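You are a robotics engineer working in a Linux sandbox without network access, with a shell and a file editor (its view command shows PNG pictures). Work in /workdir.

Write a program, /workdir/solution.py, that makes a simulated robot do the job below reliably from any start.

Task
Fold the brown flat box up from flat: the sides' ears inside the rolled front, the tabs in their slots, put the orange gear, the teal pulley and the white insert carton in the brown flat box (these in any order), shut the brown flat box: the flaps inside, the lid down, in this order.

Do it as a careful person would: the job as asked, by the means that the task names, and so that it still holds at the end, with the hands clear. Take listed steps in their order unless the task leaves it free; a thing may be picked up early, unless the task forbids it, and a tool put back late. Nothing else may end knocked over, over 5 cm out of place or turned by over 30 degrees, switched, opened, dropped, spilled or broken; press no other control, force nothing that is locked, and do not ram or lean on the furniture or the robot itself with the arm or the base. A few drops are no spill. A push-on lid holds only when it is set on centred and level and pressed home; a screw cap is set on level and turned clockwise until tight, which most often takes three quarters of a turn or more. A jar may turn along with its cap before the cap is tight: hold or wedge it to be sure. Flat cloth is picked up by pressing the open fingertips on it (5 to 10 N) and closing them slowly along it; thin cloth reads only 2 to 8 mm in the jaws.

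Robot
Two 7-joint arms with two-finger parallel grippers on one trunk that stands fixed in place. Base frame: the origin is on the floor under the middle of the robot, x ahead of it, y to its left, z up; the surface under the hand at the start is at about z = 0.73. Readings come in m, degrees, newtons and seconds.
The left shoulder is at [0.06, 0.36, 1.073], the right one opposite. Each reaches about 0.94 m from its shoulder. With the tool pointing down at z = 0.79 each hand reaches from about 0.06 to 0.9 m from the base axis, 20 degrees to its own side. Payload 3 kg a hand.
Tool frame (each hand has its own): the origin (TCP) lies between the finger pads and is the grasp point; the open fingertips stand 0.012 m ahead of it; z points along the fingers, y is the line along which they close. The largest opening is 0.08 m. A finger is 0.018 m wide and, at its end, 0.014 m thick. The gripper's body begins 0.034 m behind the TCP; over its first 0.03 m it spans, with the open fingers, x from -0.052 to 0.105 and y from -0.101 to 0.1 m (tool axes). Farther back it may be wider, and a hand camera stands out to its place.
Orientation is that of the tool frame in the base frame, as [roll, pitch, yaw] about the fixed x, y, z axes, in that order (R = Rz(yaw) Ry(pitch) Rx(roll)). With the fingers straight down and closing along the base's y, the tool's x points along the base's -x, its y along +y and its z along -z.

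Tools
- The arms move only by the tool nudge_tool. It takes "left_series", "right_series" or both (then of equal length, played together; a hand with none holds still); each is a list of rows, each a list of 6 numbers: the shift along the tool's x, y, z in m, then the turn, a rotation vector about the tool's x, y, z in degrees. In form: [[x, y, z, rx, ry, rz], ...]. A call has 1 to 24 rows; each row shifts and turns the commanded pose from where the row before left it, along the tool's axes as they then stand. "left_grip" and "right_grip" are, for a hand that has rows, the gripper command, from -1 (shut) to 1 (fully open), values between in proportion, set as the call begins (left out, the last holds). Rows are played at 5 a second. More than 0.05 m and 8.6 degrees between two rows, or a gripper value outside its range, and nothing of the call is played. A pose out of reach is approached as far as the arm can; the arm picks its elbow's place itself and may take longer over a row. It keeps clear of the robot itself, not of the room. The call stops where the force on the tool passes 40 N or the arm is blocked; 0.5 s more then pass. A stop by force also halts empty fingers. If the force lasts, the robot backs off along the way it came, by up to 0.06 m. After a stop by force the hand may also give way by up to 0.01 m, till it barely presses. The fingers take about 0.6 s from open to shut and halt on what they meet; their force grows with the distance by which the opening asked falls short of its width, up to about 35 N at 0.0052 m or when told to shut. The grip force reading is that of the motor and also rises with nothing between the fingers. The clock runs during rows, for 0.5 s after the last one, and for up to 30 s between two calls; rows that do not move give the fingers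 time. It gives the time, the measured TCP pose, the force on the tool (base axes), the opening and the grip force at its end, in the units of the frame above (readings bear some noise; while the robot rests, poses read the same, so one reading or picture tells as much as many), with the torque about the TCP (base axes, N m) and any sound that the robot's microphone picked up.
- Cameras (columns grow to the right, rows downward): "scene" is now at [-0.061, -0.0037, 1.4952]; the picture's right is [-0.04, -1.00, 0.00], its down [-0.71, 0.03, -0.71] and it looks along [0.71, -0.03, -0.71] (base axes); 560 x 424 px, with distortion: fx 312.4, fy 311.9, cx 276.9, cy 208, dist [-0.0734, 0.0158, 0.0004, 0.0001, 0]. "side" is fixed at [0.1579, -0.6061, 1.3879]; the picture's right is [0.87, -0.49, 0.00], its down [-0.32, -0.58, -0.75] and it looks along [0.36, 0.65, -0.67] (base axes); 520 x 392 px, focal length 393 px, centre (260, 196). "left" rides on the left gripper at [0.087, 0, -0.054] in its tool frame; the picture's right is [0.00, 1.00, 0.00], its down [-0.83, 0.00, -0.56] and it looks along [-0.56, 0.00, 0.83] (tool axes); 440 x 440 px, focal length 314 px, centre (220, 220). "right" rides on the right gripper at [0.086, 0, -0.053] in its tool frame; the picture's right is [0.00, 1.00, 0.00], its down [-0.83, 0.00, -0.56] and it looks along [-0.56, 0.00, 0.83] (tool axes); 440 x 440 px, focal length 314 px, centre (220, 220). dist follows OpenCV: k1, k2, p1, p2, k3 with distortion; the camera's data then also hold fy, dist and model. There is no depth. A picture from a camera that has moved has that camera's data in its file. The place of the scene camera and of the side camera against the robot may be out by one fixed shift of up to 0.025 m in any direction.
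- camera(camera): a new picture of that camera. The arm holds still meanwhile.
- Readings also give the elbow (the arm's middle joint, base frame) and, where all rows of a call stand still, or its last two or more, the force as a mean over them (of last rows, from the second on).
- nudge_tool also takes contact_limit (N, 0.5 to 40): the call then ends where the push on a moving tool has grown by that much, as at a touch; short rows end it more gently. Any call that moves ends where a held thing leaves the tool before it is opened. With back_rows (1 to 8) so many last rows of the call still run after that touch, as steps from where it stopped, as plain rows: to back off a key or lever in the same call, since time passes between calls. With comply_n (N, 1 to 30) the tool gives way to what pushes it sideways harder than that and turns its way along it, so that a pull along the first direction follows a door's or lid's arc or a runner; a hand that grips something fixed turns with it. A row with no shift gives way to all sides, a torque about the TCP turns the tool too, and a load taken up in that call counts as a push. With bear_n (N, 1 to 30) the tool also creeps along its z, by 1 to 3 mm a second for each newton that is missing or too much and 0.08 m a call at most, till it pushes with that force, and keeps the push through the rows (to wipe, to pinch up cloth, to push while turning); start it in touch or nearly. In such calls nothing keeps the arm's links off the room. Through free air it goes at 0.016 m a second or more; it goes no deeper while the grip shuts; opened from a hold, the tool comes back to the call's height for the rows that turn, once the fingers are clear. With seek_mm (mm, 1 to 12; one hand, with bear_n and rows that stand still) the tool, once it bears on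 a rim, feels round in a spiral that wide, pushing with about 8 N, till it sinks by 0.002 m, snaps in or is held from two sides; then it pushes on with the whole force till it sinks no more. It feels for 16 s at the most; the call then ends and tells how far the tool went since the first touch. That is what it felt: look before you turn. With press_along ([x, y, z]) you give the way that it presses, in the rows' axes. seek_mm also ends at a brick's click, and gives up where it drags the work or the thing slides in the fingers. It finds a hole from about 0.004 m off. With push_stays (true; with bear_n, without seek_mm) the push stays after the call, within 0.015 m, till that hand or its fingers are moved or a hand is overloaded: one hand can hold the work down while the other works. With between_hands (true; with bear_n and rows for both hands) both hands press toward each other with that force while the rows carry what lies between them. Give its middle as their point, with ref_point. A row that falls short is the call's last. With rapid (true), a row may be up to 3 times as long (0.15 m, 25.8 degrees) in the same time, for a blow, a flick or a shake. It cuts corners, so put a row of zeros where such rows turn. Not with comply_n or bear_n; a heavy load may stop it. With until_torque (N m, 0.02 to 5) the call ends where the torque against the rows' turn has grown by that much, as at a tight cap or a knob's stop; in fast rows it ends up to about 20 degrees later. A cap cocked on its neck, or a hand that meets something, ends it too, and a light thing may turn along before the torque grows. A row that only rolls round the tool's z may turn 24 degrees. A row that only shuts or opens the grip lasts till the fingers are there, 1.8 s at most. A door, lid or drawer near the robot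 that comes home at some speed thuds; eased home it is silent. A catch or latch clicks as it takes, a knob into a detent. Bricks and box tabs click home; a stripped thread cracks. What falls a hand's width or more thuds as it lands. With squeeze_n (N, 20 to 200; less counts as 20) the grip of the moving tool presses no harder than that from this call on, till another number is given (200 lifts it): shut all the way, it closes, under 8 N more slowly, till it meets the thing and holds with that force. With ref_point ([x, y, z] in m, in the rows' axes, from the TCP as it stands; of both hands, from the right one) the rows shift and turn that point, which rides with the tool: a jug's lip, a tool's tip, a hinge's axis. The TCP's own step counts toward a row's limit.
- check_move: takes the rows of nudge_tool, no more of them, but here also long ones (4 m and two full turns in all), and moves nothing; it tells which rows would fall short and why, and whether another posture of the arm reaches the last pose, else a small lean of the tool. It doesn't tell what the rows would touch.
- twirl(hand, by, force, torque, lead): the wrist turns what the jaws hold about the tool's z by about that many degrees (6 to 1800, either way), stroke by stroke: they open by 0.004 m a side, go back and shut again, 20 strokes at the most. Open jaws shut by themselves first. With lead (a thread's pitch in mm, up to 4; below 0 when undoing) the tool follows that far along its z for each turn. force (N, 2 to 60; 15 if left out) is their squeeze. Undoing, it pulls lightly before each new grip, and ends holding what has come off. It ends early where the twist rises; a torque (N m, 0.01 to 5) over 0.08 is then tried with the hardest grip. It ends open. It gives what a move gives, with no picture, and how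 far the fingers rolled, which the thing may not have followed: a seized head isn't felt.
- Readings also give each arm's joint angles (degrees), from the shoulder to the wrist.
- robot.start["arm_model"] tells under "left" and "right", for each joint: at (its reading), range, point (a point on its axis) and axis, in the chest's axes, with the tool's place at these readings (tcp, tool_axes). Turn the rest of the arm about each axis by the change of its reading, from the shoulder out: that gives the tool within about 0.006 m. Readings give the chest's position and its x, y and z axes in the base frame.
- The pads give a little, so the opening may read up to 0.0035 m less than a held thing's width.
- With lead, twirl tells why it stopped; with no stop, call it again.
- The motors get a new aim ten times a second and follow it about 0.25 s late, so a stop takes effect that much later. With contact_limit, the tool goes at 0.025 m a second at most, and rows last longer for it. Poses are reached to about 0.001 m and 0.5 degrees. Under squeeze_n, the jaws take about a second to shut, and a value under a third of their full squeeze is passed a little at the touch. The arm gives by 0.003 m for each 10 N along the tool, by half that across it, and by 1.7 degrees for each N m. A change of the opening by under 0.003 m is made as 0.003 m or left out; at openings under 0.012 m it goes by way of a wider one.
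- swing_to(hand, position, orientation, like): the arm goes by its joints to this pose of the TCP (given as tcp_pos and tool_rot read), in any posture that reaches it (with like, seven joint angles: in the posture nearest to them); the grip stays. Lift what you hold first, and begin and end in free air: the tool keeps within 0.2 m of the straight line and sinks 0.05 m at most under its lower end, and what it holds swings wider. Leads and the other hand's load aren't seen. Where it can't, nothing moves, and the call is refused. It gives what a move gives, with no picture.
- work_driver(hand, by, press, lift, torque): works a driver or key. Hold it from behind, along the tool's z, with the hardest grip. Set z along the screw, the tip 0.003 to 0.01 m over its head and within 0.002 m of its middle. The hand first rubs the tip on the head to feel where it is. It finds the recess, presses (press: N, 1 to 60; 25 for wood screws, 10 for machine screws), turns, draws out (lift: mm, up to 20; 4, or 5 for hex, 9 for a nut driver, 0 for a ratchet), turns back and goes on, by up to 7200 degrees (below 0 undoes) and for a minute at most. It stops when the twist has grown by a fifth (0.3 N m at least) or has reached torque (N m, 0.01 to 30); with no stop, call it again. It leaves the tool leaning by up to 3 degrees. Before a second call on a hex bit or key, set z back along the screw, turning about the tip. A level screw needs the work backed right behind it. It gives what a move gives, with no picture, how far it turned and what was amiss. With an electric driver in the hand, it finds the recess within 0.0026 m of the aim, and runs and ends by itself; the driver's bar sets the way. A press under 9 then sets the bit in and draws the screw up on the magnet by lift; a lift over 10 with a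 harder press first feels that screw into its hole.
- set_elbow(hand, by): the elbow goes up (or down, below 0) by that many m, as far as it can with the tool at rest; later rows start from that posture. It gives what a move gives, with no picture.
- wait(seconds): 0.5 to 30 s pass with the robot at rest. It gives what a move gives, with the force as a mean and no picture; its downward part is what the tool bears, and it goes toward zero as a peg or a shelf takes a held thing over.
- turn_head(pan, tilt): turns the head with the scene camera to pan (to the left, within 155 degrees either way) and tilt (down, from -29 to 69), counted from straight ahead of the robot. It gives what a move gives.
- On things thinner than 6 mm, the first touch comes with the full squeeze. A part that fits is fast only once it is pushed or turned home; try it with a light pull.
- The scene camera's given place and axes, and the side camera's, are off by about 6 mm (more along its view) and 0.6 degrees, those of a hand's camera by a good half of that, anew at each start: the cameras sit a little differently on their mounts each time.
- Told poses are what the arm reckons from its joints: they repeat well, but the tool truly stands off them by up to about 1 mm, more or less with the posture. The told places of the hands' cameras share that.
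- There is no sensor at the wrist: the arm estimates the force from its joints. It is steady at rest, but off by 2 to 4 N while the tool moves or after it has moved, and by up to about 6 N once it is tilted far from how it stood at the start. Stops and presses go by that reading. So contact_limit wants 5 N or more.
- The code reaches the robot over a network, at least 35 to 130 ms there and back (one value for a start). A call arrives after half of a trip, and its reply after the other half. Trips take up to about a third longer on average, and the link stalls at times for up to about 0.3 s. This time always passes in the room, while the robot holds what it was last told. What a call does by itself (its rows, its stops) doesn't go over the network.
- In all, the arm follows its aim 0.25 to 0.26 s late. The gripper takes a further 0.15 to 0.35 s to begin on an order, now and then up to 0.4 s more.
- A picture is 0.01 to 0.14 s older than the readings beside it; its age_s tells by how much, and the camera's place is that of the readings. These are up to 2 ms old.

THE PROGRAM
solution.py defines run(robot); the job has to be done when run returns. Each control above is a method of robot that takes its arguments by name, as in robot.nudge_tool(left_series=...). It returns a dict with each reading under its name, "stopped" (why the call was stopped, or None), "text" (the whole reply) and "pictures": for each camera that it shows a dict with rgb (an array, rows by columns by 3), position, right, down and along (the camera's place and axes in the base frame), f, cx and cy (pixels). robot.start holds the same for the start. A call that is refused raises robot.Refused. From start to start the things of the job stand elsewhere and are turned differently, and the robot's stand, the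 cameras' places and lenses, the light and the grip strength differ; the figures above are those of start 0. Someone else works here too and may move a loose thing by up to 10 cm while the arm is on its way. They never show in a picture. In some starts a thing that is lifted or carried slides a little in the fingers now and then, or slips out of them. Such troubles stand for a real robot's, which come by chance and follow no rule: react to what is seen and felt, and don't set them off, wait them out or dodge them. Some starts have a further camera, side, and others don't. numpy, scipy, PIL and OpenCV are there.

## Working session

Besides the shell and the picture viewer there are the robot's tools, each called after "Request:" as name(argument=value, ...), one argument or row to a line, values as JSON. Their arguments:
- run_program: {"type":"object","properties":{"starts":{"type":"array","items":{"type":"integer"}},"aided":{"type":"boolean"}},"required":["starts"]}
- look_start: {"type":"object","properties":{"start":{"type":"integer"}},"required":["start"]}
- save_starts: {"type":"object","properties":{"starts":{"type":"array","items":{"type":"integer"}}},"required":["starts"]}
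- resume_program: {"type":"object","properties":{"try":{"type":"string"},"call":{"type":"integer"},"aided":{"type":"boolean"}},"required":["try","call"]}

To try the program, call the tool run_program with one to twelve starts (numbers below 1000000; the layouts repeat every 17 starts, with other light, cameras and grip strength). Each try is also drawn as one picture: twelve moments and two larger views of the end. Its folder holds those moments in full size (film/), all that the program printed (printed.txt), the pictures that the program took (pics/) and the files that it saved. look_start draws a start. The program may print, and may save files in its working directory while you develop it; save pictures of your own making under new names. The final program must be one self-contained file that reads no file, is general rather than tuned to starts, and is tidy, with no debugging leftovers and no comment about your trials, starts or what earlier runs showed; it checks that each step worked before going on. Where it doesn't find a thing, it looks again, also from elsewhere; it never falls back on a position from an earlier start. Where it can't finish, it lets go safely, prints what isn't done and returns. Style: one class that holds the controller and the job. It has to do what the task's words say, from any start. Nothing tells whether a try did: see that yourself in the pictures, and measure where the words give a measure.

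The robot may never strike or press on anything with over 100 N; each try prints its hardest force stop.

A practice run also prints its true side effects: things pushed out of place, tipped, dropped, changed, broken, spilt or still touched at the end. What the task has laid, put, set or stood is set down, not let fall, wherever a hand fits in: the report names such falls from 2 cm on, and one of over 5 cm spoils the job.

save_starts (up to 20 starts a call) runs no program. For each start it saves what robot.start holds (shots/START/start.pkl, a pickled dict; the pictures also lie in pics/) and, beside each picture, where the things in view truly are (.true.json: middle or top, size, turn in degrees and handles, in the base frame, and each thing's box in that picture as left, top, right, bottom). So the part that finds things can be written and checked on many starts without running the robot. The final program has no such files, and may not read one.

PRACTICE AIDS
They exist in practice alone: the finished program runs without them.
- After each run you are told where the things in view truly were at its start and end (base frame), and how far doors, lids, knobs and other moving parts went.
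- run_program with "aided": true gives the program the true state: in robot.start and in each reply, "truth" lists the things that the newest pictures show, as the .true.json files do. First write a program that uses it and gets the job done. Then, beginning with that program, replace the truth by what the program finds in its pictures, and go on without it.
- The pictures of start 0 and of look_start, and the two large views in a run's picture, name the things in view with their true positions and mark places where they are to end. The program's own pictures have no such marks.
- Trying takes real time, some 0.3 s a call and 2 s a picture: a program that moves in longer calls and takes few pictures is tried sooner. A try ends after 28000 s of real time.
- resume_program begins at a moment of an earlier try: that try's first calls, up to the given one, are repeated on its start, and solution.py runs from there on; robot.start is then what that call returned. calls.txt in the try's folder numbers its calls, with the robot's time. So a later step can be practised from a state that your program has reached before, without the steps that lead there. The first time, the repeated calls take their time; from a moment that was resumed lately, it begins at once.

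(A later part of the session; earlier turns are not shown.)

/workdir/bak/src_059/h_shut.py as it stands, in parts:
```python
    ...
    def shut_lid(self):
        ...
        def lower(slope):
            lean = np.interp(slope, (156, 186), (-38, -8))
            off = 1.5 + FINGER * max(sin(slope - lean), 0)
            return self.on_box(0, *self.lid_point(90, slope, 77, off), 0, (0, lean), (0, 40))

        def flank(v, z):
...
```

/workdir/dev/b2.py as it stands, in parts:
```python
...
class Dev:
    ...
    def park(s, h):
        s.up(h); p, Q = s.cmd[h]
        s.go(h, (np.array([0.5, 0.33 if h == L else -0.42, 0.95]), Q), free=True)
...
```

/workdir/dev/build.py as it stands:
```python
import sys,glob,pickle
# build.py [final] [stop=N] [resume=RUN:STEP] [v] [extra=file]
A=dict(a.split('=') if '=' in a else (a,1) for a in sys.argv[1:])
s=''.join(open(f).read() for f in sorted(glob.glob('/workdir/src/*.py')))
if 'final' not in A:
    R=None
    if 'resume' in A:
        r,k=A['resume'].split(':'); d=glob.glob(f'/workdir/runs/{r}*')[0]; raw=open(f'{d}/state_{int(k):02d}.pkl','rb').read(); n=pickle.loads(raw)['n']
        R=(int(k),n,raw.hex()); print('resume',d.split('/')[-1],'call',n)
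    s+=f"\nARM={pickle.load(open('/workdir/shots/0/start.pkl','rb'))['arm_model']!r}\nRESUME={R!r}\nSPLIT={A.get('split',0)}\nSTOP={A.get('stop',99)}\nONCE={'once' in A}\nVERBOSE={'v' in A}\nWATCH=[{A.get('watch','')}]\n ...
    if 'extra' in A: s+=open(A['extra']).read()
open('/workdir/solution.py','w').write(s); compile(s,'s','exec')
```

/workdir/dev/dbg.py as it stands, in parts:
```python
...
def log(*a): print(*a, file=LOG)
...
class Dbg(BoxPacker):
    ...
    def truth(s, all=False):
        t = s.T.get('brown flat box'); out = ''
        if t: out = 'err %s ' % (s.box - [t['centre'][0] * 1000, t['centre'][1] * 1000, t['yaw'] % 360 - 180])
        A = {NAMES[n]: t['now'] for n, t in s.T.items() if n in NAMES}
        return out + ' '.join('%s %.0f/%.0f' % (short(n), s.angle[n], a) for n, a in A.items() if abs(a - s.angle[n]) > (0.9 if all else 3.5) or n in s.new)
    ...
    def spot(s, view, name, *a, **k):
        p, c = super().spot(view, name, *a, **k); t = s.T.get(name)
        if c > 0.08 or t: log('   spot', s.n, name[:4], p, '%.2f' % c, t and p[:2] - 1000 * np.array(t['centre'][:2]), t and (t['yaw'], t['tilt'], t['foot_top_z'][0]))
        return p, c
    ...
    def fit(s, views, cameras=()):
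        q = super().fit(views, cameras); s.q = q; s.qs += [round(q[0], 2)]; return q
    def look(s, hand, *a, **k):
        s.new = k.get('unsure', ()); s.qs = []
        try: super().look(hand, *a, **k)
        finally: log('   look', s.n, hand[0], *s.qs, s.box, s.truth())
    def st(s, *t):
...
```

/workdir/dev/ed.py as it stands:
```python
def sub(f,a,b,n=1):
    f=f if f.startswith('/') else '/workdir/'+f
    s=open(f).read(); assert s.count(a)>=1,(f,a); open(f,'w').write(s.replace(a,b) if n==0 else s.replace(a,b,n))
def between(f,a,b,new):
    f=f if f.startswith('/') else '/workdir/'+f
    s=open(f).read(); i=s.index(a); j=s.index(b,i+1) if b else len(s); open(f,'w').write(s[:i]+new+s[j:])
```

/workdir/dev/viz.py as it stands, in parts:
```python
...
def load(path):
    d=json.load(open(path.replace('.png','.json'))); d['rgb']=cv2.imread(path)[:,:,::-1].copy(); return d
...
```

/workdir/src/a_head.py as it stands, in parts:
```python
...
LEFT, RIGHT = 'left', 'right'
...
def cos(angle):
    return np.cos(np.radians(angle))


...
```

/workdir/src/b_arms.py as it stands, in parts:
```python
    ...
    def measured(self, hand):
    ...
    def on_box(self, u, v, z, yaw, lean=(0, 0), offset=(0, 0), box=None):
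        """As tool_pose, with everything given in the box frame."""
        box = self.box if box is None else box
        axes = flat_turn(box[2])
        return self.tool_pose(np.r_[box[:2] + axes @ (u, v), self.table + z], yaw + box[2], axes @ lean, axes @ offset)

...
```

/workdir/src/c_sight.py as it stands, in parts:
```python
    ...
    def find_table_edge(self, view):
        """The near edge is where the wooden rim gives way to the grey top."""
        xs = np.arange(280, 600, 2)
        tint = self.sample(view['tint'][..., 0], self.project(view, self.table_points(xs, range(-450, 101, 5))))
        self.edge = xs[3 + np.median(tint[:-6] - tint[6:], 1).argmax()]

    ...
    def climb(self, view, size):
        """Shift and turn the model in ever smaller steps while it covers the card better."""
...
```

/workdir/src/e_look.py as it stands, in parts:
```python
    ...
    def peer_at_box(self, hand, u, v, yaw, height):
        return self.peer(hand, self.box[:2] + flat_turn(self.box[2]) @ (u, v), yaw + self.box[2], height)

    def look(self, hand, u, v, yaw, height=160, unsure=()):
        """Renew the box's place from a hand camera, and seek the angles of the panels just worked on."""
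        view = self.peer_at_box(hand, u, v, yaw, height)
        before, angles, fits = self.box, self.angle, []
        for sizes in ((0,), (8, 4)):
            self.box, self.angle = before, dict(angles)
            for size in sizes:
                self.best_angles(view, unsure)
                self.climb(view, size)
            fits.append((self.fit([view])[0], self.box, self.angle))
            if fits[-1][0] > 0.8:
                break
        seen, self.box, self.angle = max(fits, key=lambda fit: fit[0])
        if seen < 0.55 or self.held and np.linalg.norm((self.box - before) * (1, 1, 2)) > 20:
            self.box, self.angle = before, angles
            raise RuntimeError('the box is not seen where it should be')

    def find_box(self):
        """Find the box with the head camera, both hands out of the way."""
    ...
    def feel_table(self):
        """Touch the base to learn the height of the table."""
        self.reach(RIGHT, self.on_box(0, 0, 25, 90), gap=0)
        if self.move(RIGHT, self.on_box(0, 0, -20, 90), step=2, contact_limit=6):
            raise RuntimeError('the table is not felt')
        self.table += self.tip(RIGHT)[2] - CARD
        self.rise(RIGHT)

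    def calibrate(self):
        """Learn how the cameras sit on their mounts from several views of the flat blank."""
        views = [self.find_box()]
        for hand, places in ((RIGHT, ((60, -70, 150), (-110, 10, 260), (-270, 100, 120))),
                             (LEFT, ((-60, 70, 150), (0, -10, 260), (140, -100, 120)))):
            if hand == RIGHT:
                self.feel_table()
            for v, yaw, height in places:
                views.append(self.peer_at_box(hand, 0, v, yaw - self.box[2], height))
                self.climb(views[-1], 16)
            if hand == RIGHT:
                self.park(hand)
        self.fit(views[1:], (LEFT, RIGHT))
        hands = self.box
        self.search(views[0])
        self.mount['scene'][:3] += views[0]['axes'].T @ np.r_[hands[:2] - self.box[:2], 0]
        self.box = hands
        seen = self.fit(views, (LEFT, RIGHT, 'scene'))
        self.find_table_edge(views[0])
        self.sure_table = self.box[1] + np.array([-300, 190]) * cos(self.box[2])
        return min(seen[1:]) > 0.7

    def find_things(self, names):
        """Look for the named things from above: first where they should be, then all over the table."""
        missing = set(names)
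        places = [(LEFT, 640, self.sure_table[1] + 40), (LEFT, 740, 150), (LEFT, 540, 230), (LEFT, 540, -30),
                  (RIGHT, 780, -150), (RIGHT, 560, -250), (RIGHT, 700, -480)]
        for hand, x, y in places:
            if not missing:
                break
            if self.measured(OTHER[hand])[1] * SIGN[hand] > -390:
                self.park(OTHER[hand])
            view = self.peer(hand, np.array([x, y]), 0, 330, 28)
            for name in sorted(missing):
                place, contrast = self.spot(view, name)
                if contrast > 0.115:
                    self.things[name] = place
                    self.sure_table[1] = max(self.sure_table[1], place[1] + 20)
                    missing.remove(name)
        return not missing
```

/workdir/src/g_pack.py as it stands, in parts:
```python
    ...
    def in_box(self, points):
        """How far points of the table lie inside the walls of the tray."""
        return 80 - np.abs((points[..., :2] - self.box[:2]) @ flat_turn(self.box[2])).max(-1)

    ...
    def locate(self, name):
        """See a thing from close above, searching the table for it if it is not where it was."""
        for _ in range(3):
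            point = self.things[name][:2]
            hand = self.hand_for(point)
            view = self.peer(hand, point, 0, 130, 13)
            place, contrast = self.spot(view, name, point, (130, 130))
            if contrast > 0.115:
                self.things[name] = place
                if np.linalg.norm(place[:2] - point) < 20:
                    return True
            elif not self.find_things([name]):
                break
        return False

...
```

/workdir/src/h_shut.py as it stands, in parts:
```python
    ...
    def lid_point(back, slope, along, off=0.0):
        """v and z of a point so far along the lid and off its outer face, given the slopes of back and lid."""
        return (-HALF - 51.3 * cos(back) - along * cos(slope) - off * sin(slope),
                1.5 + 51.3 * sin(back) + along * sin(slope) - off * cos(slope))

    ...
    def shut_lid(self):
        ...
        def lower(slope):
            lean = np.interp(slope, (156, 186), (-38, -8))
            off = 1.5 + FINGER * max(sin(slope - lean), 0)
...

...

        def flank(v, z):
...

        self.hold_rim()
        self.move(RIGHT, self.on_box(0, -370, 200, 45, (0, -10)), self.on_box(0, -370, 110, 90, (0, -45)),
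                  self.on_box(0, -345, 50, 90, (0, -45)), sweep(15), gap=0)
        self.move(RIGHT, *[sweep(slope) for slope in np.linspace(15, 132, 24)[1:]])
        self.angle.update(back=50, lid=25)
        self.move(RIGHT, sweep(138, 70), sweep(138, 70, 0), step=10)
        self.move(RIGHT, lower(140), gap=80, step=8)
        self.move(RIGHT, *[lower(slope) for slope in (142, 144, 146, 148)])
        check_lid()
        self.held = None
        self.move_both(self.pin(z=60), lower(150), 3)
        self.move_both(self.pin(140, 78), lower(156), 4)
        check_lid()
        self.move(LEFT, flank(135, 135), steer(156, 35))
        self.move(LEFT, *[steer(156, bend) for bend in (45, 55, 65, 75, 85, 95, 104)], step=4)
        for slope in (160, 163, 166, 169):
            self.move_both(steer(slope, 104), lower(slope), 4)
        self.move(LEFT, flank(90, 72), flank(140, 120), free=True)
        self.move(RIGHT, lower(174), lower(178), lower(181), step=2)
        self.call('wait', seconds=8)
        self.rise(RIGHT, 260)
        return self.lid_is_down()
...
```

```bash
cd /workdir; cut -c1-140 runs/073*/log.txt | sed -n '10,200p' | sed 's/^    \. //' | awk '/^22 /{print} {print}' | uniq | head -120
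```

```text
395 l [   0 -185    6] [ 3 -4 23] g61.1/1 r [   0 -330  100] [ 0 -1  1] g80.0/0 [0 1 1] t0 
   look 398 r 1.0 [616.6 -46.3  -0.5] err [ 0.6 -0.3 -0.5] 
399 r [   0 -329   80] [-1  0  1] g40.0/0 [-1  0  1] t0  H [ 3 -3 24] [  -0.  -186.4    6.5]
401 r [   0 -331   11] [-1  0  0] g40.0/0 [-1  0  1] t0  H [ 3 -3 24] [  -0.1 -186.3    6.5]
403 r [  -1 -330    2] [ 0 -1  9] g40.0/1 [-1  0  1] t0  H [ 4 -4 22] [  -0.1 -186.3    6.6]
405 r [  -1 -323    3] [-3 -4  5] g40.6/2 [-1  0  1] t0  H [ 4 -4 23] [  -0.1 -186.3    6.5]
407 r [  -1 -323    3] [-1 -4  3] g40.6/2 [-1  0  1] t0  H [-7  9 28] [  -0.  -186.3    6.3]
409 r [  -1 -323    3] [-2 -4  4] g40.6/2 [-1  0  1] t0  H [ 3  3 24] [  -0.1 -186.4    6.4]
411 r [  -1 -323    3] [-1 -4  3] g40.6/2 [-1  0  1] t0  H [-3 11 27] [  -0.1 -186.4    6.4]
413 r [  -1 -323    3] [-2 -4  3] g40.6/2 [-1  0  1] t0  H [ 1  6 24] [  -0.1 -186.3    6.4]
415 r [   0 -321    3] [ -1 -13   3] g41.9/6 [-1  0  1] t0  H [ 1  6 24] [  -0.1 -186.3    6.4]
417 r [  -1 -321    6] [  1 -11   0] g41.9/7 [-1  0  1] t0 FL=4 H [ 1  6 24] [  -0.1 -186.3    6.4]
419 r [  -1 -321   11] [  2 -12  -1] g42.2/6 [-1  1  1] t0 FL=11 H [ 1  7 25] [  -0.1 -186.3    6.4]
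421 r [   0 -319   14] [ -1 -15   1] g42.2/8 [-1  1  1] t0 FL=16 H [ 1  7 25] [  -0.1 -186.3    6.4]
423 r [  -1 -318   20] [ -3 -16   4] g42.2/7 [-1  1  1] t0 FL=23 H [ 1  6 24] [  -0.1 -186.3    6.4]
425 r [  -1 -331   18] [ 0 -2  1] g40.0/0 [-1  1  1] t0 FL=6 H [ 1  6 24] [  -0.1 -186.3    6.4]
427 r [   0 -332    5] [-2 -1  2] g40.0/0 [-1  1  1] t0  H [ 1  6 25] [  -0.1 -186.3    6.4]
429 r [   0 -322    3] [-2 -6  1] g40.6/2 [-1  1  1] t0  H [ 1  6 24] [  -0.1 -186.3    6.4]
431 r [   0 -321    3] [ -2 -11   1] g41.6/4 [-1  1  1] t0  H [ 1  6 24] [  -0.1 -186.3    6.4]
433 r [   0 -320   11] [ -2 -11   0] g41.6/5 [-1  1  1] t0 FL=17 H [ 1  6 24] [  -0.1 -186.3    6.4]
435 r [   0 -318   18] [ -3 -10  -1] g41.6/4 [-1  1  1] t0 FL=26 H [ 1  6 24] [  -0.1 -186.3    6.4]
437 r [   0 -313   26] [ -4 -10   2] g41.3/4 [-1  1  1] t0 FL=38 H [ 1  6 24] [  -0.1 -186.3    6.4]
439 r [   1 -307   32] [-3 -9  2] g41.0/3 [-1  1  1] t0 FL=51 H [ 1  6 24] [  -0.1 -186.3    6.4]
441 r [   1 -331   30] [ 0 -1  2] g40.0/0 [-1  1  1] t0 FL=22 H [ 1  7 25] [  -0.1 -186.3    6.4]
443 r [   0 -335   80] [ 0 -1  0] g40.0/0 [-1  1  1] t0  H [ 1  6 24] [  -0.1 -186.3    6.4]
   look 446 r 1.0 [616.6 -46.   -0.6] err [ 0.6 -1.  -0.6] FL 22/22
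447 r [   0 -361   80] [-1  1  0] g49.9/0 [-1  0  1] t0  H [ 1  6 24] [  -0.  -186.7    6.4]
449 r [   0 -362    7] [-1  0  1] g49.9/0 [-1  0  1] t0  H [ 1  6 24] [  -0.  -186.7    6.4]
451 r [   0 -306   33] [ 1 -4  3] g49.9/0 [-1  0  1] t0 FL=98 H [ 1  6 24] [  -0.  -186.7    6.4]
453 r [   0 -306   34] [ 1 -3  3] g49.9/0 [-1  0  1] t0  H [ 1  6 24] [  -0.  -186.7    6.4]
455 r [   0 -345   13] [-1 -1  1] g49.9/0 [-1  0  1] t0 FL=57 H [ 1  6 24] [  -0.  -186.7    6.4]
457 r [  -1 -357   80] [ 0 -2  1] g49.9/0 [-1  0  1] t0  H [ 3  2 22] [  -0.  -186.8    6.4]
   look 460 r 0.97 [616.3 -44.5  -0.5] err [ 0.3  1.5 -0.5] FL 55/57
22 the lid raised call 460 t 762
   look 464 r 1.0 [613.6 -44.7  -0.5] err [-0.4 -0.7  0.5] 
23 the flaps inside and the lid down call 476 t 794
479 [ 0 -1 -1] t0 FR=90 nfe=90 ffe=91 H [-1  2 12] [ 0.2 79.2 61.9]
481 r [  -1 -289   44] [ 0 -2  1] g0.0/23 [ 0 -1 -1] t0  H [ 0  2 12] [ 0.2 79.3 61.9]
487 r [  0 -36 103] [-2 -2  3] g0.0/23 [ 0 -1  0] t0 LI=47 BA=90 nbe=90 H [ 0  2 12] [ 0.3 79.1 61.9]
489 r [ -1 -59  81] [-1 -2  3] g79.4/0 [ 0 -1 -1] t0 LI=50 fbe=90 H [ 1  1 11] [ 0.1 79.  61.9]
491 r [  0 -56  77] [ -6 -11  16] g79.4/0 [0 0 0] t0 LI=53 H [ 1  1 10] [ 0.1 79.2 62. ]
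493 l [-1 78 68] [ 0 -1 -3] g61.1/0 r [  1 -53  76] [-4 -8 20] g78.4/0 [1 2 0] t0 
495 l [  1 134  85] [0 0 0] g61.1/0 r [  2 -52  75] [ -6 -13  34] g77.8/0 [2 3 0] t0 nbe=99 fbe=99
497 l [  0  95 109] [1 0 0] g61.1/0 r [  2 -52  75] [ -5 -12  34] g77.8/0 [2 4 0] t0 nbe=101 fbe=101
499 l [ 0 76 89] [0 1 0] g61.1/0 r [  2 -51  75] [ -4 -11  34] g77.4/0 [2 4 0] t0 
501 l [ 0 78 78] [0 0 1] g61.1/0 r [  2 -50  73] [ -4 -11  32] g77.8/0 [2 5 0] t0 LI=58
503 l [ 0 79 69] [-1  1  1] g61.1/0 r [  2 -48  71] [-5 -9 34] g77.4/0 [2 5 0] t0 LI=61
505 l [ 0 81 61] [0 2 0] g61.1/0 r [  2 -48  70] [-6 -7 35] g77.4/0 [3 5 0] t0 LI=64 nbe=94 fbe=94
507 l [ 1 87 60] [-1 12 -5] g61.1/0 r [  3 -51  63] [ -6 -14  24] g80.0/1 [3 5 0] t0 FL=34 LI=74 BA=85 nbe=89 fbe=89
509 l [  1 146 114] [ 0 -1 -1] g61.1/0 r [ -1 -45  52] [-1 -2  3] g79.7/1 [2 7 0] t0 BA=90 LI=77 FL=20
511 l [  1 148 114] [ 0 -2  0] g61.1/0 r [  0 -47  47] [-2 -1  7] g79.7/0 [2 7 0] t0 LI=88 FL=18
513 l [  1 148 114] [ 0 -2  0] g61.1/0 r [  0 -47  47] [-1 -1  7] g79.7/1 [2 7 0] t0 
515 l [  1 147 113] [-1 -1  0] g61.1/0 [2 7 0] t0 FL=21 LI=54
   look 523 r 0.84 [614.8 -38.   -0.5] err [-1.2 -0.  -0.5] FL 85/21 LI 10/54 BA 88/52
   FAILED 523
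524 l [  0 105 106] [ 0  1 -1] g61.1/0 [1 0 0] t0 
526 l [  0 105 106] [0 0 0] g61.1/0 [1 0 0] t0 
   look 528 r 0.65 0.66 [615.7 -45.6  -0.4] err [-0.3 -7.6 -0.4] FL 85/21 LI 3/54
529 l [ 1 79 69] [0 0 1] g61.1/0 [0 8 0] t0 
531 l [-1 77 59] [0 1 4] g61.1/0 [0 8 0] t0 nbe=87 fbe=87
533 l [-1 77 59] [-1 -1 14] g61.1/0 [0 8 0] t0 
537 r [  -1 -358   80] [-1  0  2] g0.0/23 [0 9 0] t0  H [ 0 -1 12] [-0.6 76.7 58.4]
539 r [  -1 -290   42] [ 0 -2  2] g0.0/23 [0 9 0] t0  H [-1 -1 12] [-0.6 76.7 58.3]
545 r [  0 -36 100] [-1 -1  2] g0.0/23 [ 5 52 -1] t0 LI=60 BA=61 H [0 0 0] [-0.6 77.5 54.2]
547 r [  0 -61  78] [-2  1  2] g80.0/0 [ 5 59 -1] t0  H [0 0 1] [-0.6 77.6 54.1]
549 r [  2 -55  75] [-3 -5 13] g80.0/0 [ 5 61  0] t0 nbe=89 fbe=90 H [0 0 0] [-0.8 77.6 54.3]
551 l [-1 77 68] [ 2  1 -2] g61.1/0 r [  2 -53  74] [-3 -5 15] g80.0/0 [ 5 61  0] t0 nbe=92 fbe=93
553 l [ -1 134  86] [1 0 0] g61.1/0 r [  2 -51  72] [-8 -7 29] g80.0/0 [ 5 61  0] t0 BA=62 nbe=96 fbe=97
555 l [  0  93 110] [1 2 1] g61.1/0 r [  3 -50  72] [-6 -6 28] g80.0/0 [ 6 61  0] t0 nbe=100 fbe=101 nw=91 fw=91
557 l [ 0 75 89] [0 1 1] g61.1/0 r [  3 -49  71] [-3 -5 26] g80.0/0 [ 6 62  0] t0 BA=64 nbe=107 fbe=108
559 l [-1 77 79] [1 0 0] g61.1/0 r [  3 -50  72] [-8 -7 33] g80.0/0 [ 6 62  0] t0 nbe=110 fbe=111
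   STOP 561 stopped in row 4 (right hand): the force on the tool passed its limit at 42 N (the readings are from after the [-0.8 81.4 70.2] 
561 l [-1 81 70] [0 1 0] g61.1/0 r [  4 -46  73] [-2  2  2] g80.0/0 [ 3 72 -1] t0 BA=62 fbe=92 nbe=91
   TROUBLE 562 stopped in row 4 (right hand): the force on the tool passed its limit at 42 N (t
563 l [-1 78 71] [-1  1  0] g61.1/0 r [  4 -49  72] [-1 -2  2] g80.0/0 [ 3 73 -1] t0 fbe=88 nbe=88
565 l [-1 78 71] [0 1 0] g61.1/0 r [  4 -55  81] [-3 -1  0] g80.0/0 [ 3 73 -1] t0 LI=57 BA=58
567 l [-1 78 71] [1 1 0] g61.1/0 [ 3 73 -1] t0 LI=54
569 l [-1 78 71] [1 1 0] g71.0/0 [ 3 73 -1] t0 
571 l [-1 89 83] [0 0 0] g71.0/0 [ 3 73 -1] t0 
   plan [618.8  13.  -88.2] -> [620.  15.   0.] edge 446
   look 580 r 0.02 0.53 [618.8  13.  -88.2] err [-22.2 -88.  -86.2] LI 24/60 FL 85/23 nbe 86/90 BA 50/64 fbe 86/91
   plan [639.1  68.  -90.7] -> [640.  40.   0.] edge 446
   look 590 r 0.02 0.49 [639.1  68.  -90.7] err [-17.9 -88.  -88.7] LI 18/60 FL 85/24 fw 93/90 nbe 86/91 BA 50/64 fbe 86/92
   plan [655.2 123.  -91.7] -> [655.  40.   0.] edge 446
   look 600 r 0.02 0.44 [655.2 123.  -91.7] err [-17.8 -85.  -88.7] LI 12/59 FL 85/24 fw 93/89 nbe 86/92 BA 50/64 fbe 86/92
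GIVE UP
END 601 t 958 err [-17.8 -85.  -88.7] LI 12/59 FL 85/24 nw 92/89 fw 93/89 nbe 86/96 BA 50/65 fbe 86/96 ns 90/90 fs 90/89 RI 84/81 iw 96/98
```

```bash
cd /workdir
python3 - <<'E'
exec(open('/workdir/dev/ed.py').read())
sub('src/h_shut.py',"""            return self.on_box(0, *self.lid_point(90, slope, 77, off), 0, (0, lean), (0, 40))
""","""            along = np.interp(slope, (140, 156), (69, 77))
            return self.on_box(0, *self.lid_point(90, slope, along, off), 0, (0, lean), (0, 40))

        def check_lid():
            if np.linalg.norm((self.measured(RIGHT) - self.aim[RIGHT])[:3]) > 5:
                raise RuntimeError('the lid is stuck')
""")
sub('src/h_shut.py',"""(142, 144, 146, 148)])
""","""(142, 144, 146, 148)])
        check_lid()
""")
sub('src/h_shut.py',"""lower(156), 4)
""","""lower(156), 4)
        check_lid()
""")
E
python3 dev/build.py resume=070_start105:21 watch=23 split=6 once
```

```text
resume 070_start105 call 378
```

Request:
resume_program(
  try="070_start105",
  call=378,
  aided=true,
)

```text
start 105: the program ran to its end; ended at 876 s after 108 calls; force stops 0; side effects: none; picture: runs/074_start105/film.png
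truly, at the start (base frame, m): brown flat box middle [0.608, -0.079, 0.731], turned 143.0 degrees; orange gear middle [0.515, 0.188, 0.741], turned -88.0 degrees; brown flat box inside top [0.607, -0.08, 0.733], turned 143.0 degrees; teal pulley middle [0.63, 0.188, 0.74], turned 60.0 degrees; white insert carton middle [0.724, 0.17, 0.74], turned -111.0 degrees; brown flat box left back ear middle [0.63, -0.236, 0.731], turned to 0.0 degrees (shut 90.0, open 0.0); brown flat box left lid wing middle [0.556, -0.318, 0.731], turned to 0.0 degrees (shut 90.0, open 0.0); brown flat box back wall middle [0.541, -0.169, 0.731], turned to -0.0 degrees (shut 90.0, open 0.0); brown flat box left side middle [0.698, -0.146, 0.731], turned to -0.0 degrees (shut 90.0, open 0.0); brown flat box lid middle [0.476, -0.254, 0.731], turned to -0.0 degrees (shut 90.0, open 0.0); brown flat box lid flap middle [0.415, -0.336, 0.731], turned to 0.0 degrees (shut 90.0, open 0.0); brown flat box right back ear middle [0.452, -0.101, 0.731], turned to 0.0 degrees (shut 90.0, open 0.0); brown flat box left front ear middle [0.765, -0.057, 0.731], turned to -0.0 degrees (shut 90.0, open 0.0); brown flat box right lid wing middle [0.393, -0.196, 0.731], turned to 0.0 degrees (shut 90.0, open 0.0); brown flat box right side middle [0.519, -0.012, 0.731], turned to 0.0 degrees (shut 90.0, open 0.0); brown flat box front wall middle [0.676, 0.011, 0.731], turned to -0.0 degrees (shut 90.0, open 0.0)
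truly, at the end (base frame, m): brown flat box middle [0.615, -0.037, 0.731], turned 179.0 degrees; orange gear middle [0.582, -0.064, 0.744], turned -59.0 degrees; brown flat box inside top [0.615, -0.038, 0.733], turned 179.0 degrees; teal pulley middle [0.648, -0.065, 0.743], turned 89.0 degrees; white insert carton middle [0.614, -0.008, 0.743], turned -179.0 degrees; brown flat box lid middle [0.615, -0.044, 0.781], turned to 93.3 degrees (shut 90.0, open 0.0); brown flat box right lid wing middle [0.533, -0.04, 0.761], turned to 91.9 degrees (shut 90.0, open 0.0); brown flat box right side middle [0.528, -0.036, 0.757], turned to 89.5 degrees (shut 90.0, open 0.0); brown flat box wall top middle [0.616, 0.047, 0.783], turned to 80.6 degrees (shut 90.0, open 0.0); brown flat box right back ear middle [0.556, -0.12, 0.757], turned to 89.4 degrees (shut 90.0, open 0.0); brown flat box back wall middle [0.614, -0.124, 0.757], turned to 87.6 degrees (shut 90.0, open 0.0); brown flat box lid flap middle [0.616, 0.039, 0.759], turned to 86.5 degrees (shut 90.0, open 0.0); brown flat box inner wall middle [0.616, 0.043, 0.758], turned to 98.5 degrees (shut 90.0, open 0.0); brown flat box front wall middle [0.616, 0.05, 0.757], turned to 89.5 degrees (shut 90.0, open 0.0); brown flat box left back ear middle [0.672, -0.121, 0.757], turned to 89.6 degrees (shut 90.0, open 0.0); brown flat box left lid wing middle [0.696, -0.042, 0.761], turned to 92.2 degrees (shut 90.0, open 0.0)
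truly, parts that move: brown flat box left back ear turns from 90 (shut) to 0 (open) degrees: 0 at the start, 0 to 90.1 on the way, 89.6 at the end; brown flat box left lid wing turns from 90 (shut) to 0 (open) degrees: 0 at the start, 0 to 92.9 on the way, 92.2 at the end; brown flat box back wall turns from 90 (shut) to 0 (open) degrees: -0 at the start, -0 to 90.5 on the way, 87.6 at the end; brown flat box left side turns from 90 (shut) to 0 (open) degrees: -0 at the start, -0 to 89.4 on the way, 89.4 at the end; brown flat box lid turns from 90 (shut) to 0 (open) degrees: -0 at the start, -0 to 93.3 on the way, 93.3 at the end; brown flat box lid flap turns from 90 (shut) to 0 (open) degrees: 0 at the start, 0 to 110.7 on the way, 86.5 at the end; brown flat box right back ear turns from 90 (shut) to 0 (open) degrees: 0 at the start, 0 to 90 on the way, 89.4 at the end; brown flat box left front ear turns from 90 (shut) to 0 (open) degrees: -0 at the start, -0 to 90.8 on the way, 89.6 at the end
```

```bash
cd /workdir; cut -c1-140 runs/074*/log.txt | sed 's/^    \. //'
```

```text
21 the front flap bent call 378 t 689
   look 389 r 1.0 [616.  -46.2  -0.4] err [ 0.  -1.2 -0.4] 
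   look 411 r 1.0 [615.5 -45.8  -0.4] err [-0.5 -0.8 -0.4] FL 22/22
   look 419 r 0.97 [616.7 -44.6  -0.5] err [ 0.7  0.4 -0.5] FL 56/58
22 the lid raised call 419 t 762
   look 423 r 0.99 [614.1 -44.8  -0.4] err [-0.9 -0.8 -0.4] 
23 the flaps inside and the lid down call 436 t 795
439 [ 1 -1  0] t0 RI=81 FR=90 iw=98 ffe=90 nfe=90 FL=58 fs=89 ns=90 LI=9 fbe=86 nbe=86 H [-1  2 14] [ 0.9 79.  61.9]
441 r [   1 -289   42] [ 0 -2  2] g0.0/23 [ 1 -1  0] t0 nw=92 fw=93 H [ 0  1 12] [ 0.9 79.1 61.4]
447 r [  1 -35 103] [-1 -2  1] g0.0/23 [ 1 -2  0] t0 LI=48 BA=90 nbe=90 H [ 0  2 10] [ 0.8 79.5 60.5]
449 r [  1 -66  75] [-1  1  3] g80.0/0 [ 1 -2  0] t0 LI=50 fbe=90 H [ 0  3 10] [ 0.8 79.5 60.5]
451 r [  1 -58  70] [-3 -8  5] g80.0/0 [ 1 -2  0] t0 LI=56 H [ 0  3 10] [ 0.7 79.5 60.5]
453 l [ 0 79 68] [ 0  0 -1] g61.1/0 r [  2 -54  67] [-1 -2  2] g80.0/0 [0 3 0] t0 
455 l [ -1 136  85] [ 0 -1  0] g61.1/0 r [  1 -48  61] [ 0 -2  1] g80.0/0 [1 9 0] t0 LI=62
457 l [  0  95 111] [1 2 0] g61.1/0 r [  1 -47  62] [-1 -1  3] g80.0/0 [ 1 11  0] t0 FL=68
459 l [ 0 77 89] [0 4 1] g61.1/0 r [  2 -48  62] [-1 -4  1] g80.0/0 [ 1 11  0] t0 FL=111 BA=86 LI=66
461 l [ 0 79 79] [1 2 2] g61.1/0 r [  2 -48  60] [ 0 -3  3] g80.0/0 [ 1 11 -1] t0 LI=72
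463 l [ 0 80 70] [1 3 2] g61.1/0 r [  1 -47  57] [-1 -3  3] g80.0/0 [ 1 10 -1] t0 LI=75
465 l [ 0 81 62] [0 3 1] g61.1/0 r [  1 -47  55] [-2 -4  3] g80.0/0 [ 1  9 -1] t0 LI=78
467 l [ 0 82 62] [-1  4  0] g61.1/0 r [  1 -48  52] [-1 -3  3] g80.0/0 [ 1  7 -1] t0 FL=107 LI=81
469 l [ -1 148 115] [ 0 -2 -2] g61.1/0 r [  1 -47  52] [-1 -2  1] g80.0/0 [ 1  8 -1] t0 FL=92
471 l [ -1 148 115] [-1 -2 -1] g61.1/0 r [  2 -48  45] [ 0 -1  3] g80.0/0 [ 1  8 -1] t0 LI=93
473 l [  0 148 115] [-1 -2 -1] g61.1/0 r [  2 -48  44] [ 0 -1  2] g80.0/0 [ 1  8 -1] t0 
475 l [  0 148 115] [-1 -1 -1] g61.1/0 [ 1  8 -1] t0 FL=86
   look 483 r 0.92 [613.8 -37.7  -0.5] err [-1.2 -0.7  0.5] LI 90/93 fbe 86/90
   shut 93.3
END 486 t 876 err [-1.2 -0.7  0.5] LI 90/93 nw 92/92 ns 90/90 RI 84/81 nbe 86/89 BA 88/88 FL 85/86 iw 96/98 FR 90/90 fbe 86/90 fw 93/92
```

```bash
cd /workdir && cp -r src bak/src_074; python3 - <<'E'
import glob,re,numpy as np
for d in sorted(glob.glob('runs/060*')+glob.glob('runs/065*')+glob.glob('runs/070*')):
    L=open(d+'/log.txt').read().split('\n'); first={}; out=[]; n=0
    for l in L:
        m=re.match(r'\s+spot (\d+) (\w+) \[\s*(\S+)\s+(\S+)\s+\S+\] (\S+) \[\s*(\S+)\s+(\S+?)\s*\] \((\S+), (\S+), (\S+)\)',l)
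        if m:
            t=np.array([float(m[3])-float(m[6]),float(m[4])-float(m[7])]); k=m[2]
            if float(m[10])>0.7315: continue
            if k in first and np.linalg.norm(t-first[k])>3: out.append((m[1],k,(t-first[k]).round().tolist(),m[9]))
            first[k]=t
        n+='grasp' in l
    print(d[5:],n,out,[l[:60] for l in L if 'left the tool' in l and int(l.split()[1])>250][:3])
E
grep -A40 "^13 " runs/070_start109/log.txt | cut -c1-130 | head -32
```

```text
060_start0 0 [] []
060_start10 6 [] []
060_start12 7 [('269', 'whit', [-55.0, 56.0], '0')] []
060_start14 6 [] []
060_start15 7 [('299', 'whit', [-66.0, 19.0], '0')] []
060_start8 0 [] []
065_start0 6 [] []
065_start1 6 [] []
065_start10 6 [] []
065_start2 7 [] ['   STOP 270 stopped in row 4 (left hand): the held thing lef']
065_start4 6 [] []
065_start8 8 [] ['   STOP 269 stopped in row 8 (left hand): the held thing lef']
070_start104 6 [] ['   STOP 272 stopped in row 2 (left hand): the held thing lef']
070_start105 8 [] ['   STOP 298 stopped in row 4 (left hand): the held thing lef']
070_start107 6 [] []
070_start108 6 [] []
070_start109 6 [] []
070_start111 6 [] []
13 the things found again call 241 t 479
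   spot 244 oran [518.  73.   0.] 0.25 [ 0. -1.] (60.0, 0, 0.73)
   spot 244 teal [603.  66.   0.] 0.33 [-4.  2.] (90.0, 0, 0.73)
   spot 244 whit [715.  51. 124.] 0.30 [0. 3.] (-54.0, 0, 0.73)
14 the tray brought within reach call 244 t 483
   plan [ 564.7 -206.9    0.6] -> [ 560. -100.    0.] edge 400
   look 248 r 0.87 [ 567.7 -206.7    0.6] err [2.7 0.3 0.6] RI 84/80
   look 257 r 0.92 [562.7 -99.2   0.1] err [2.7 0.8 1.1] RI 84/80
15 the orange gear put in call 258 t 509
   spot 261 oran [517.  71.   0.] 0.25 [-1. -3.] (60.0, 0, 0.73)
   grasp 262 left [517.  71.] [-50.  47.   0.]
   grasp 266 left [ 529.7 -127.2] [ 0.1 45.9  0. ]
   spot 275 oran [ 528.7 -129.2    0. ] 0.23 [-0.3 -3.2] (109.0, 0, 0.733)
16 the teal pulley put in call 275 t 531
   spot 278 teal [606.  62.   0.] 0.46 [-1. -2.] (90.0, 0, 0.73)
   grasp 279 left [606.  62.] [-60.  42.   0.]
   grasp 283 left [ 595.7 -127.1] [ 0.1 40.6  0. ]
   spot 292 teal [ 593.7 -130.1    0. ] 0.52 [ 0.7 -3.1] (149.0, 0, 0.733)
17 the white insert carton put in call 292 t 553
   spot 295 whit [715.  45. 128.] 0.53 [ 0. -3.] (-54.0, 0, 0.73)
   grasp 296 left [715.  45.] [38. 50.  0.]
   grasp 300 left [562.6 -72.2] [-89.9  48.7   0. ]
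   spot 309 whit [563.6 -77.2   2. ] 0.71 [ 0.6 -3.2] (180.0, 0, 0.733)
18 the box placed for shutting call 309 t 577
   plan [562.7 -99.2   0.1] -> None edge 400
19 the near flap bent call 309 t 577
   look 317 r 1.0 [ 559.6 -100.5    0.2] err [-0.4 -0.5  1.2] RI 84/80
   look 334 r 0.98 [559.5 -99.3   1.2] err [-0.5  0.7  1.2] nw 35/29 RI 84/80
   look 342 r 1.0 [559.6 -99.4   1.1] err [-0.4  0.6  1.1] nw 93/93 RI 84/80
20 the far flap bent call 342 t 639
   look 344 r 1.0 [559.2 -99.7   1.1] err [-0.8  0.3  1.1] RI 84/80
   look 361 r 1.0 [ 560.7 -100.     0.2] err [-1.3  0.   1.2] fw 29/29 RI 84/80
```

```bash
cd /workdir && grep -A16 "^15 " runs/070_start105/log.txt | cut -c1-170 | head -24; echo; grep -B4 -A8 "left the tool" runs/065_start8/log.txt | tail -13| cut -c1-170; echo; grep -B3 -A8 "left the tool" runs/065_start2/log.txt | tail -12| cut -c1-170; grep -A7 "^17 " runs/060_start12/log.txt | cut -c1-150
```

```text
15 the orange gear put in call 254 t 494
   spot 258 oran [514. 187.   0.] 0.22 [-1. -1.] (-88.0, 0, 0.73)
   grasp 259 left [514. 187.] [-30.  47.   0.]
   grasp 263 left [581.  -74.3] [-0.3 45.4  0. ]
   spot 272 oran [581.  -73.3   0. ] 0.25 [-1.  -0.3] (-59.0, 0, 0.733)
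16 the teal pulley put in call 272 t 517
   spot 275 teal [629. 188.   0.] 0.44 [-1.  0.] (60.0, 0, 0.73)
   grasp 276 left [629. 188.] [-30.  42.   0.]
   grasp 280 left [647.  -74.6] [-0.3 40.6  0. ]
   spot 289 teal [649.  -73.6   0. ] 0.54 [1.  0.4] (90.0, 0, 0.733)
17 the white insert carton put in call 289 t 538
   spot 292 whit [724. 170.  68.] 0.49 [0. 0.] (-111.0, 0, 0.73)
   grasp 293 left [724. 170.] [-22.  50.   0.]
   grasp 297 left [614.3 -19.4] [-90.3  49.    0. ]
   STOP 298 stopped in row 4 (left hand): the held thing left the tool; the commanded pose is now the measured one [108.8 217.5  71.4] [ 0.  -0.7 -1.7] [-141.4 -454.8  24
   spot 302 whit [724.1 170.5  66. ] 0.48 [ 1.1 -0.5] (-112.0, 0, 0.73)
   grasp 303 left [724.1 170.5] [-24.  50.   0.]

17 the white insert carton put in call 259 t 489
   spot 262 whit [779.  72.  76.] 0.40 [-1. -1.] (-104.0, 0, 0.73)
   grasp 263 left [779.  72.] [-104.   36.    0.]
   grasp 267 left [546.9 -86.2] [-96.5  35.1   0. ]
   STOP 269 stopped in row 8 (left hand): the held thing left the tool; the commanded pose is now the measured one [74.5 90.5 71.5] [-1.4  1.7 -0.4] [ -29.1 -393.5  247.5
   spot 273 whit [662.1 -12.6  80. ] 0.39 [-0.9 -5.6] (-100.0, 0, 0.73)
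   spot 276 whit [662.1  -8.6  80. ] 0.66 [-0.9 -1.6] (-100.0, 0, 0.73)
   grasp 277 left [662.1  -8.6] [-100.   36.    0.]
   grasp 281 left [546.9 -86.2] [-96.5  35.1   0. ]
   spot 290 whit [547.9 -87.2  84. ] 0.67 [ 0.9 -2.2] (-97.0, 0, 0.733)
18 the box placed for shutting call 290 t 534
   plan [ 543.8 -113.1   -6.5] -> None edge 398
19 the near flap bent call 290 t 534

   look 251 l 0.69 0.59 [658.2 -70.2  -2.3] err [-1.8  0.8 -0.3] iw 38/1 RI 0/34 FR 28/28
12 the front rolled over and its tabs in their slots call 251 t 478
   look 260 l 0.89 [660.7 -69.7  -2.2] err [ 0.7  1.3 -0.2] iw 38/1 RI 0/34
   STOP 270 stopped in row 4 (left hand): the held thing left the tool; the commanded pose is now the measured one [ 0.2 78.1 25.6] [ 1.7  1.  -0.6] [  -2.1 -186.     5.2
   heard 294 click, click
   look 299 l 0.84 [660.4 -66.9  -1.8] err [ 0.4  1.1 -0.8] 
13 the things found again call 299 t 564
   spot 303 oran [533. 188.   0.] 0.25 [-3.  3.] (68.0, 0, 0.73)
   spot 303 teal [633. 250.   0.] 0.27 [-8.  2.] (120.0, 0, 0.73)
   spot 303 whit [785. 248.  82.] 0.26 [-1.  0.] (-97.0, 0, 0.73)
14 the tray brought within reach call 303 t 571
   plan [660.4 -66.9  -1.8] -> [625. -30.   0.] edge 448
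17 the white insert carton put in call 252 t 473
   spot 255 whit [812.  33. 100.] 0.40 [0. 2.] (-79.0, 0, 0.73)
   grasp 256 left [812.  33.] [10. 50. 15.]
   spot 269 whit [756.  87. 102.] 0.52 [-1.  0.] (-80.0, 0, 0.73)
   grasp 270 left [756.  87.] [-78.  36.   0.]
   grasp 274 left [610.5 -37.1] [-90.2  35.1   0. ]
   spot 283 whit [612.5 -36.1  88. ] 0.67 [0.5 1.9] (-91.0, 0, 0.733)
18 the box placed for shutting call 283 t 514
```

```bash
cd /workdir && grep -H "   cal " runs/06[05]*/log.txt runs/070*/log.txt | cut -c6-140; grep -n "labelled" src/*.py | cut -c1-120; python3 - <<'E'
import glob,pickle,numpy as np
np.set_printoptions(precision=1,suppress=True)
for d in sorted(glob.glob('runs/065*')+glob.glob('runs/070*')):
    s=pickle.load(open(d+'/state_01.pkl','rb')); print(d[5:],s['mount']['scene'],s['mount']['left'])
E
```

```text
060_start0/log.txt:   cal [100.   98.8 100.   98.   86.   99.2  97.9] table 730.1 err [ 0.1  0.  -0.4] 
060_start10/log.txt:   cal [93.8 96.9 98.  99.  78.4 99.1 97.4] table 730.3 err [-0.  -1.5  0.4] 
060_start12/log.txt:   cal [93.9 90.6 99.6 99.4 97.4 99.3 94.5] table 729.8 err [-0.2 -0.1  0.4] 
060_start14/log.txt:   cal [ 94.4  98.7 100.   96.6  97.7  99.6  96.7] table 730.1 err [-0.5  0.1 -0. ] 
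060_start15/log.txt:   cal [92.5 98.9 97.3 96.9 98.1 99.3 99. ] table 729.9 err [-0.1  0.7  0.2] 
060_start8/log.txt:   cal [ 97.9  96.5  98.   97.7   0.  100.   93.7] table 730.0 err [-1.  -0.5  0.4] 
060_start8/log.txt:   cal [ 97.9  97.1  99.2 100.    0.  100.   99. ] table 730.0 err [-0.6 -0.4  0.2] 
065_start0/log.txt:   cal [100.   98.8 100.   99.   83.8  99.6  97.9] table 730.2 err [ 0.1  0.5 -0.5] 
065_start1/log.txt:   cal [89.1 98.1 98.6 99.4 85.4 99.6 88. ] table 729.6 err [0.7 0.4 0.3] 
065_start10/log.txt:   cal [93.8 96.5 99.  99.5 76.4 99.4 94.5] table 729.5 err [-0.5 -1.6  0.1] 
065_start2/log.txt:   cal [93.9 96.1 99.7 99.5 90.1 99.1 93.7] table 729.2 err [ 0.7  0.9 -0.6] 
065_start4/log.txt:   cal [94.5 96.  95.5 95.9 89.9 98.8 99.4] table 730.2 err [0.8 0.4 0.1] 
065_start8/log.txt:   cal [97.9 96.4 97.6 99.4 95.2 99.4 93.8] table 729.8 err [-1.1 -0.3  0.4] 
070_start104/log.txt:   cal [95.6 97.  99.4 99.5 68.  98.4 96.7] table 729.7 err [0.4 0.5 0.1] 
070_start104/log.txt:   cal [94.1 97.3 99.1 99.5 88.5 98.7 97.4] table 729.8 err [-0.6  0.1  0.1] 
070_start105/log.txt:   cal [ 72.5 100.  100.   94.1  96.4  99.6  97.3] table 729.3 err [ 0.4 -0.4 -0.2] 
070_start107/log.txt:   cal [87.5 93.2 99.7 96.5 93.3 98.6 96.6] table 730.0 err [ 0.2  1.2 -0.4] 
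070_start108/log.txt:   cal [ 96.9  98.9 100.   96.9  98.1  99.   98.4] table 730.0 err [-0.8 -0.4  0.1] 
070_start109/log.txt:   cal [93.6 84.  99.7 99.5 98.8 98.4 93.4] table 730.2 err [-0.2 -0.7  1.2] 
070_start111/log.txt:   cal [96.8 70.5 97.7 98.2 91.2 99.1 99. ] table 729.8 err [-0.7  1.2  0.5] 
src/d_things.py:1:    def spot(self, view, name, middle=(650, -130), span=(290, 540), labelled=True):
src/d_things.py:29:                if name == CARTON and labelled:
065_start0 [ 6.7  5.9 -4.6 -0.2  0.2 -0.1] [ 2.5 -0.3  2.2  0.2 -0.1  0.2]
065_start1 [20.8 -9.6 18.6  0.1 -0.  -0.6] [ 0.7  1.5  4.4  0.2 -0.1 -0.2]
065_start10 [ 22.9 -10.5  15.1  -0.1   0.2  -0.6] [-1.5  0.1  4.9  0.3  0.2 -0.5]
065_start2 [ 15.8 -10.1  17.2   0.    0.3   0.5] [ 0.2 -1.5 -4.8 -0.2 -0.3  0.2]
065_start4 [-0.1 -9.8 10.3 -0.1 -0.1  0.1] [ 8.  -4.2  0.4  0.  -0.4  0.7]
065_start8 [ 4.9 -6.1 28.6 -0.1 -0.1 -0.5] [-1.9  2.  -2.5 -0.2  0.3  0.1]
070_start104 [17.5 -0.7  6.1  0.4  0.  -0.2] [-1.8 -0.   4.6 -0.2  0.4 -0.5]
070_start105 [-11.1   7.2  -1.7  -0.1  -0.2  -0.3] [-0.2  2.3 -0.2  0.5  0.   0.2]
070_start107 [-8.4 -0.1  7.3 -0.2 -0.1  0.7] [ 0.6  3.   5.6  0.4 -0.6  0.3]
070_start108 [17.3  1.8  6.6 -0.5  0.4 -0.3] [ 0.3 -0.3  9.7  0.4  0.1 -0.2]
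070_start109 [15.2 -8.4 14.4 -0.1  0.2 -0.5] [-6.4  0.9  6.  -0.1  0.5 -0.4]
070_start111 [-9.5  5.6  3.2 -0.3 -0.1 -0.1] [-1.1 -0.9 -0.1 -0.2 -0.3 -0. ]
```

```bash
cd /workdir && python3 - <<'E'
exec(open('/workdir/dev/ed.py').read())
between('src/e_look.py','    def calibrate(self)','    def find_things','''    def calibrate(self):
        """Learn how the cameras sit on their mounts from several views of the flat blank."""
        self.find_box()
        self.feel_table()
        views = []
        for hand, places in ((RIGHT, ((60, -70, 150), (-110, 10, 260), (-270, 100, 120))),
                             (LEFT, ((-60, 70, 150), (0, -10, 260), (140, -100, 120)))):
            for v, yaw, height in places:
                views.append(self.peer_at_box(hand, 0, v, yaw - self.box[2], height))
                self.climb(views[-1], 16)
            self.park(hand)
        self.fit(views, (LEFT, RIGHT))
        box, scene = self.box, self.find_box()
        self.mount['scene'][:3] += scene['axes'].T @ np.r_[box[:2] - self.box[:2], 0]
        self.box = box
        seen = self.fit(views + [scene], (LEFT, RIGHT, 'scene'))
        self.find_table_edge(scene)
        self.sure_table = self.box[1] + np.array([-300, 190]) * cos(self.box[2])
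        return sorted(seen[:-1])[1] > 0.7

''')
sub('src/e_look.py','''        """Renew the box's place from a hand camera, and seek the angles of the panels just worked on."""
        view = self.peer_at_box(hand, u, v, yaw, height)
''','''        self.follow(self.peer_at_box(hand, u, v, yaw, height), unsure)

    def follow(self, view, unsure=()):
        """Renew the box's place from a hand camera's view, and seek the angles of the panels just worked on."""
''')
sub('src/g_pack.py','''            place, contrast = self.spot(view, name, point, (130, 130))
''','''            if self.in_box(point) > 0:
                self.follow(view)
            place, contrast = self.spot(view, name, point, (130, 130))
''')
sub('dev/dbg.py','''    def look(s, hand, *a, **k):
        s.new = k.get('unsure', ()); s.qs = []
        try: super().look(hand, *a, **k)
        finally: log('   look', s.n, hand[0], *s.qs, s.box, s.truth())''','''    def follow(s, view, unsure=()):
        s.new = unsure; s.qs = []
        try: super().follow(view, unsure)
        finally: log('   look', s.n, view['camera'][0], *s.qs, s.box, s.truth())
    def lift(s, *a, **k):
        n = s.n; super().lift(*a, **k); log('   lift', s.n - n, 'calls')''')
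E
cp -r src bak/src_075; python3 dev/build.py
```

```text
(no output)
```

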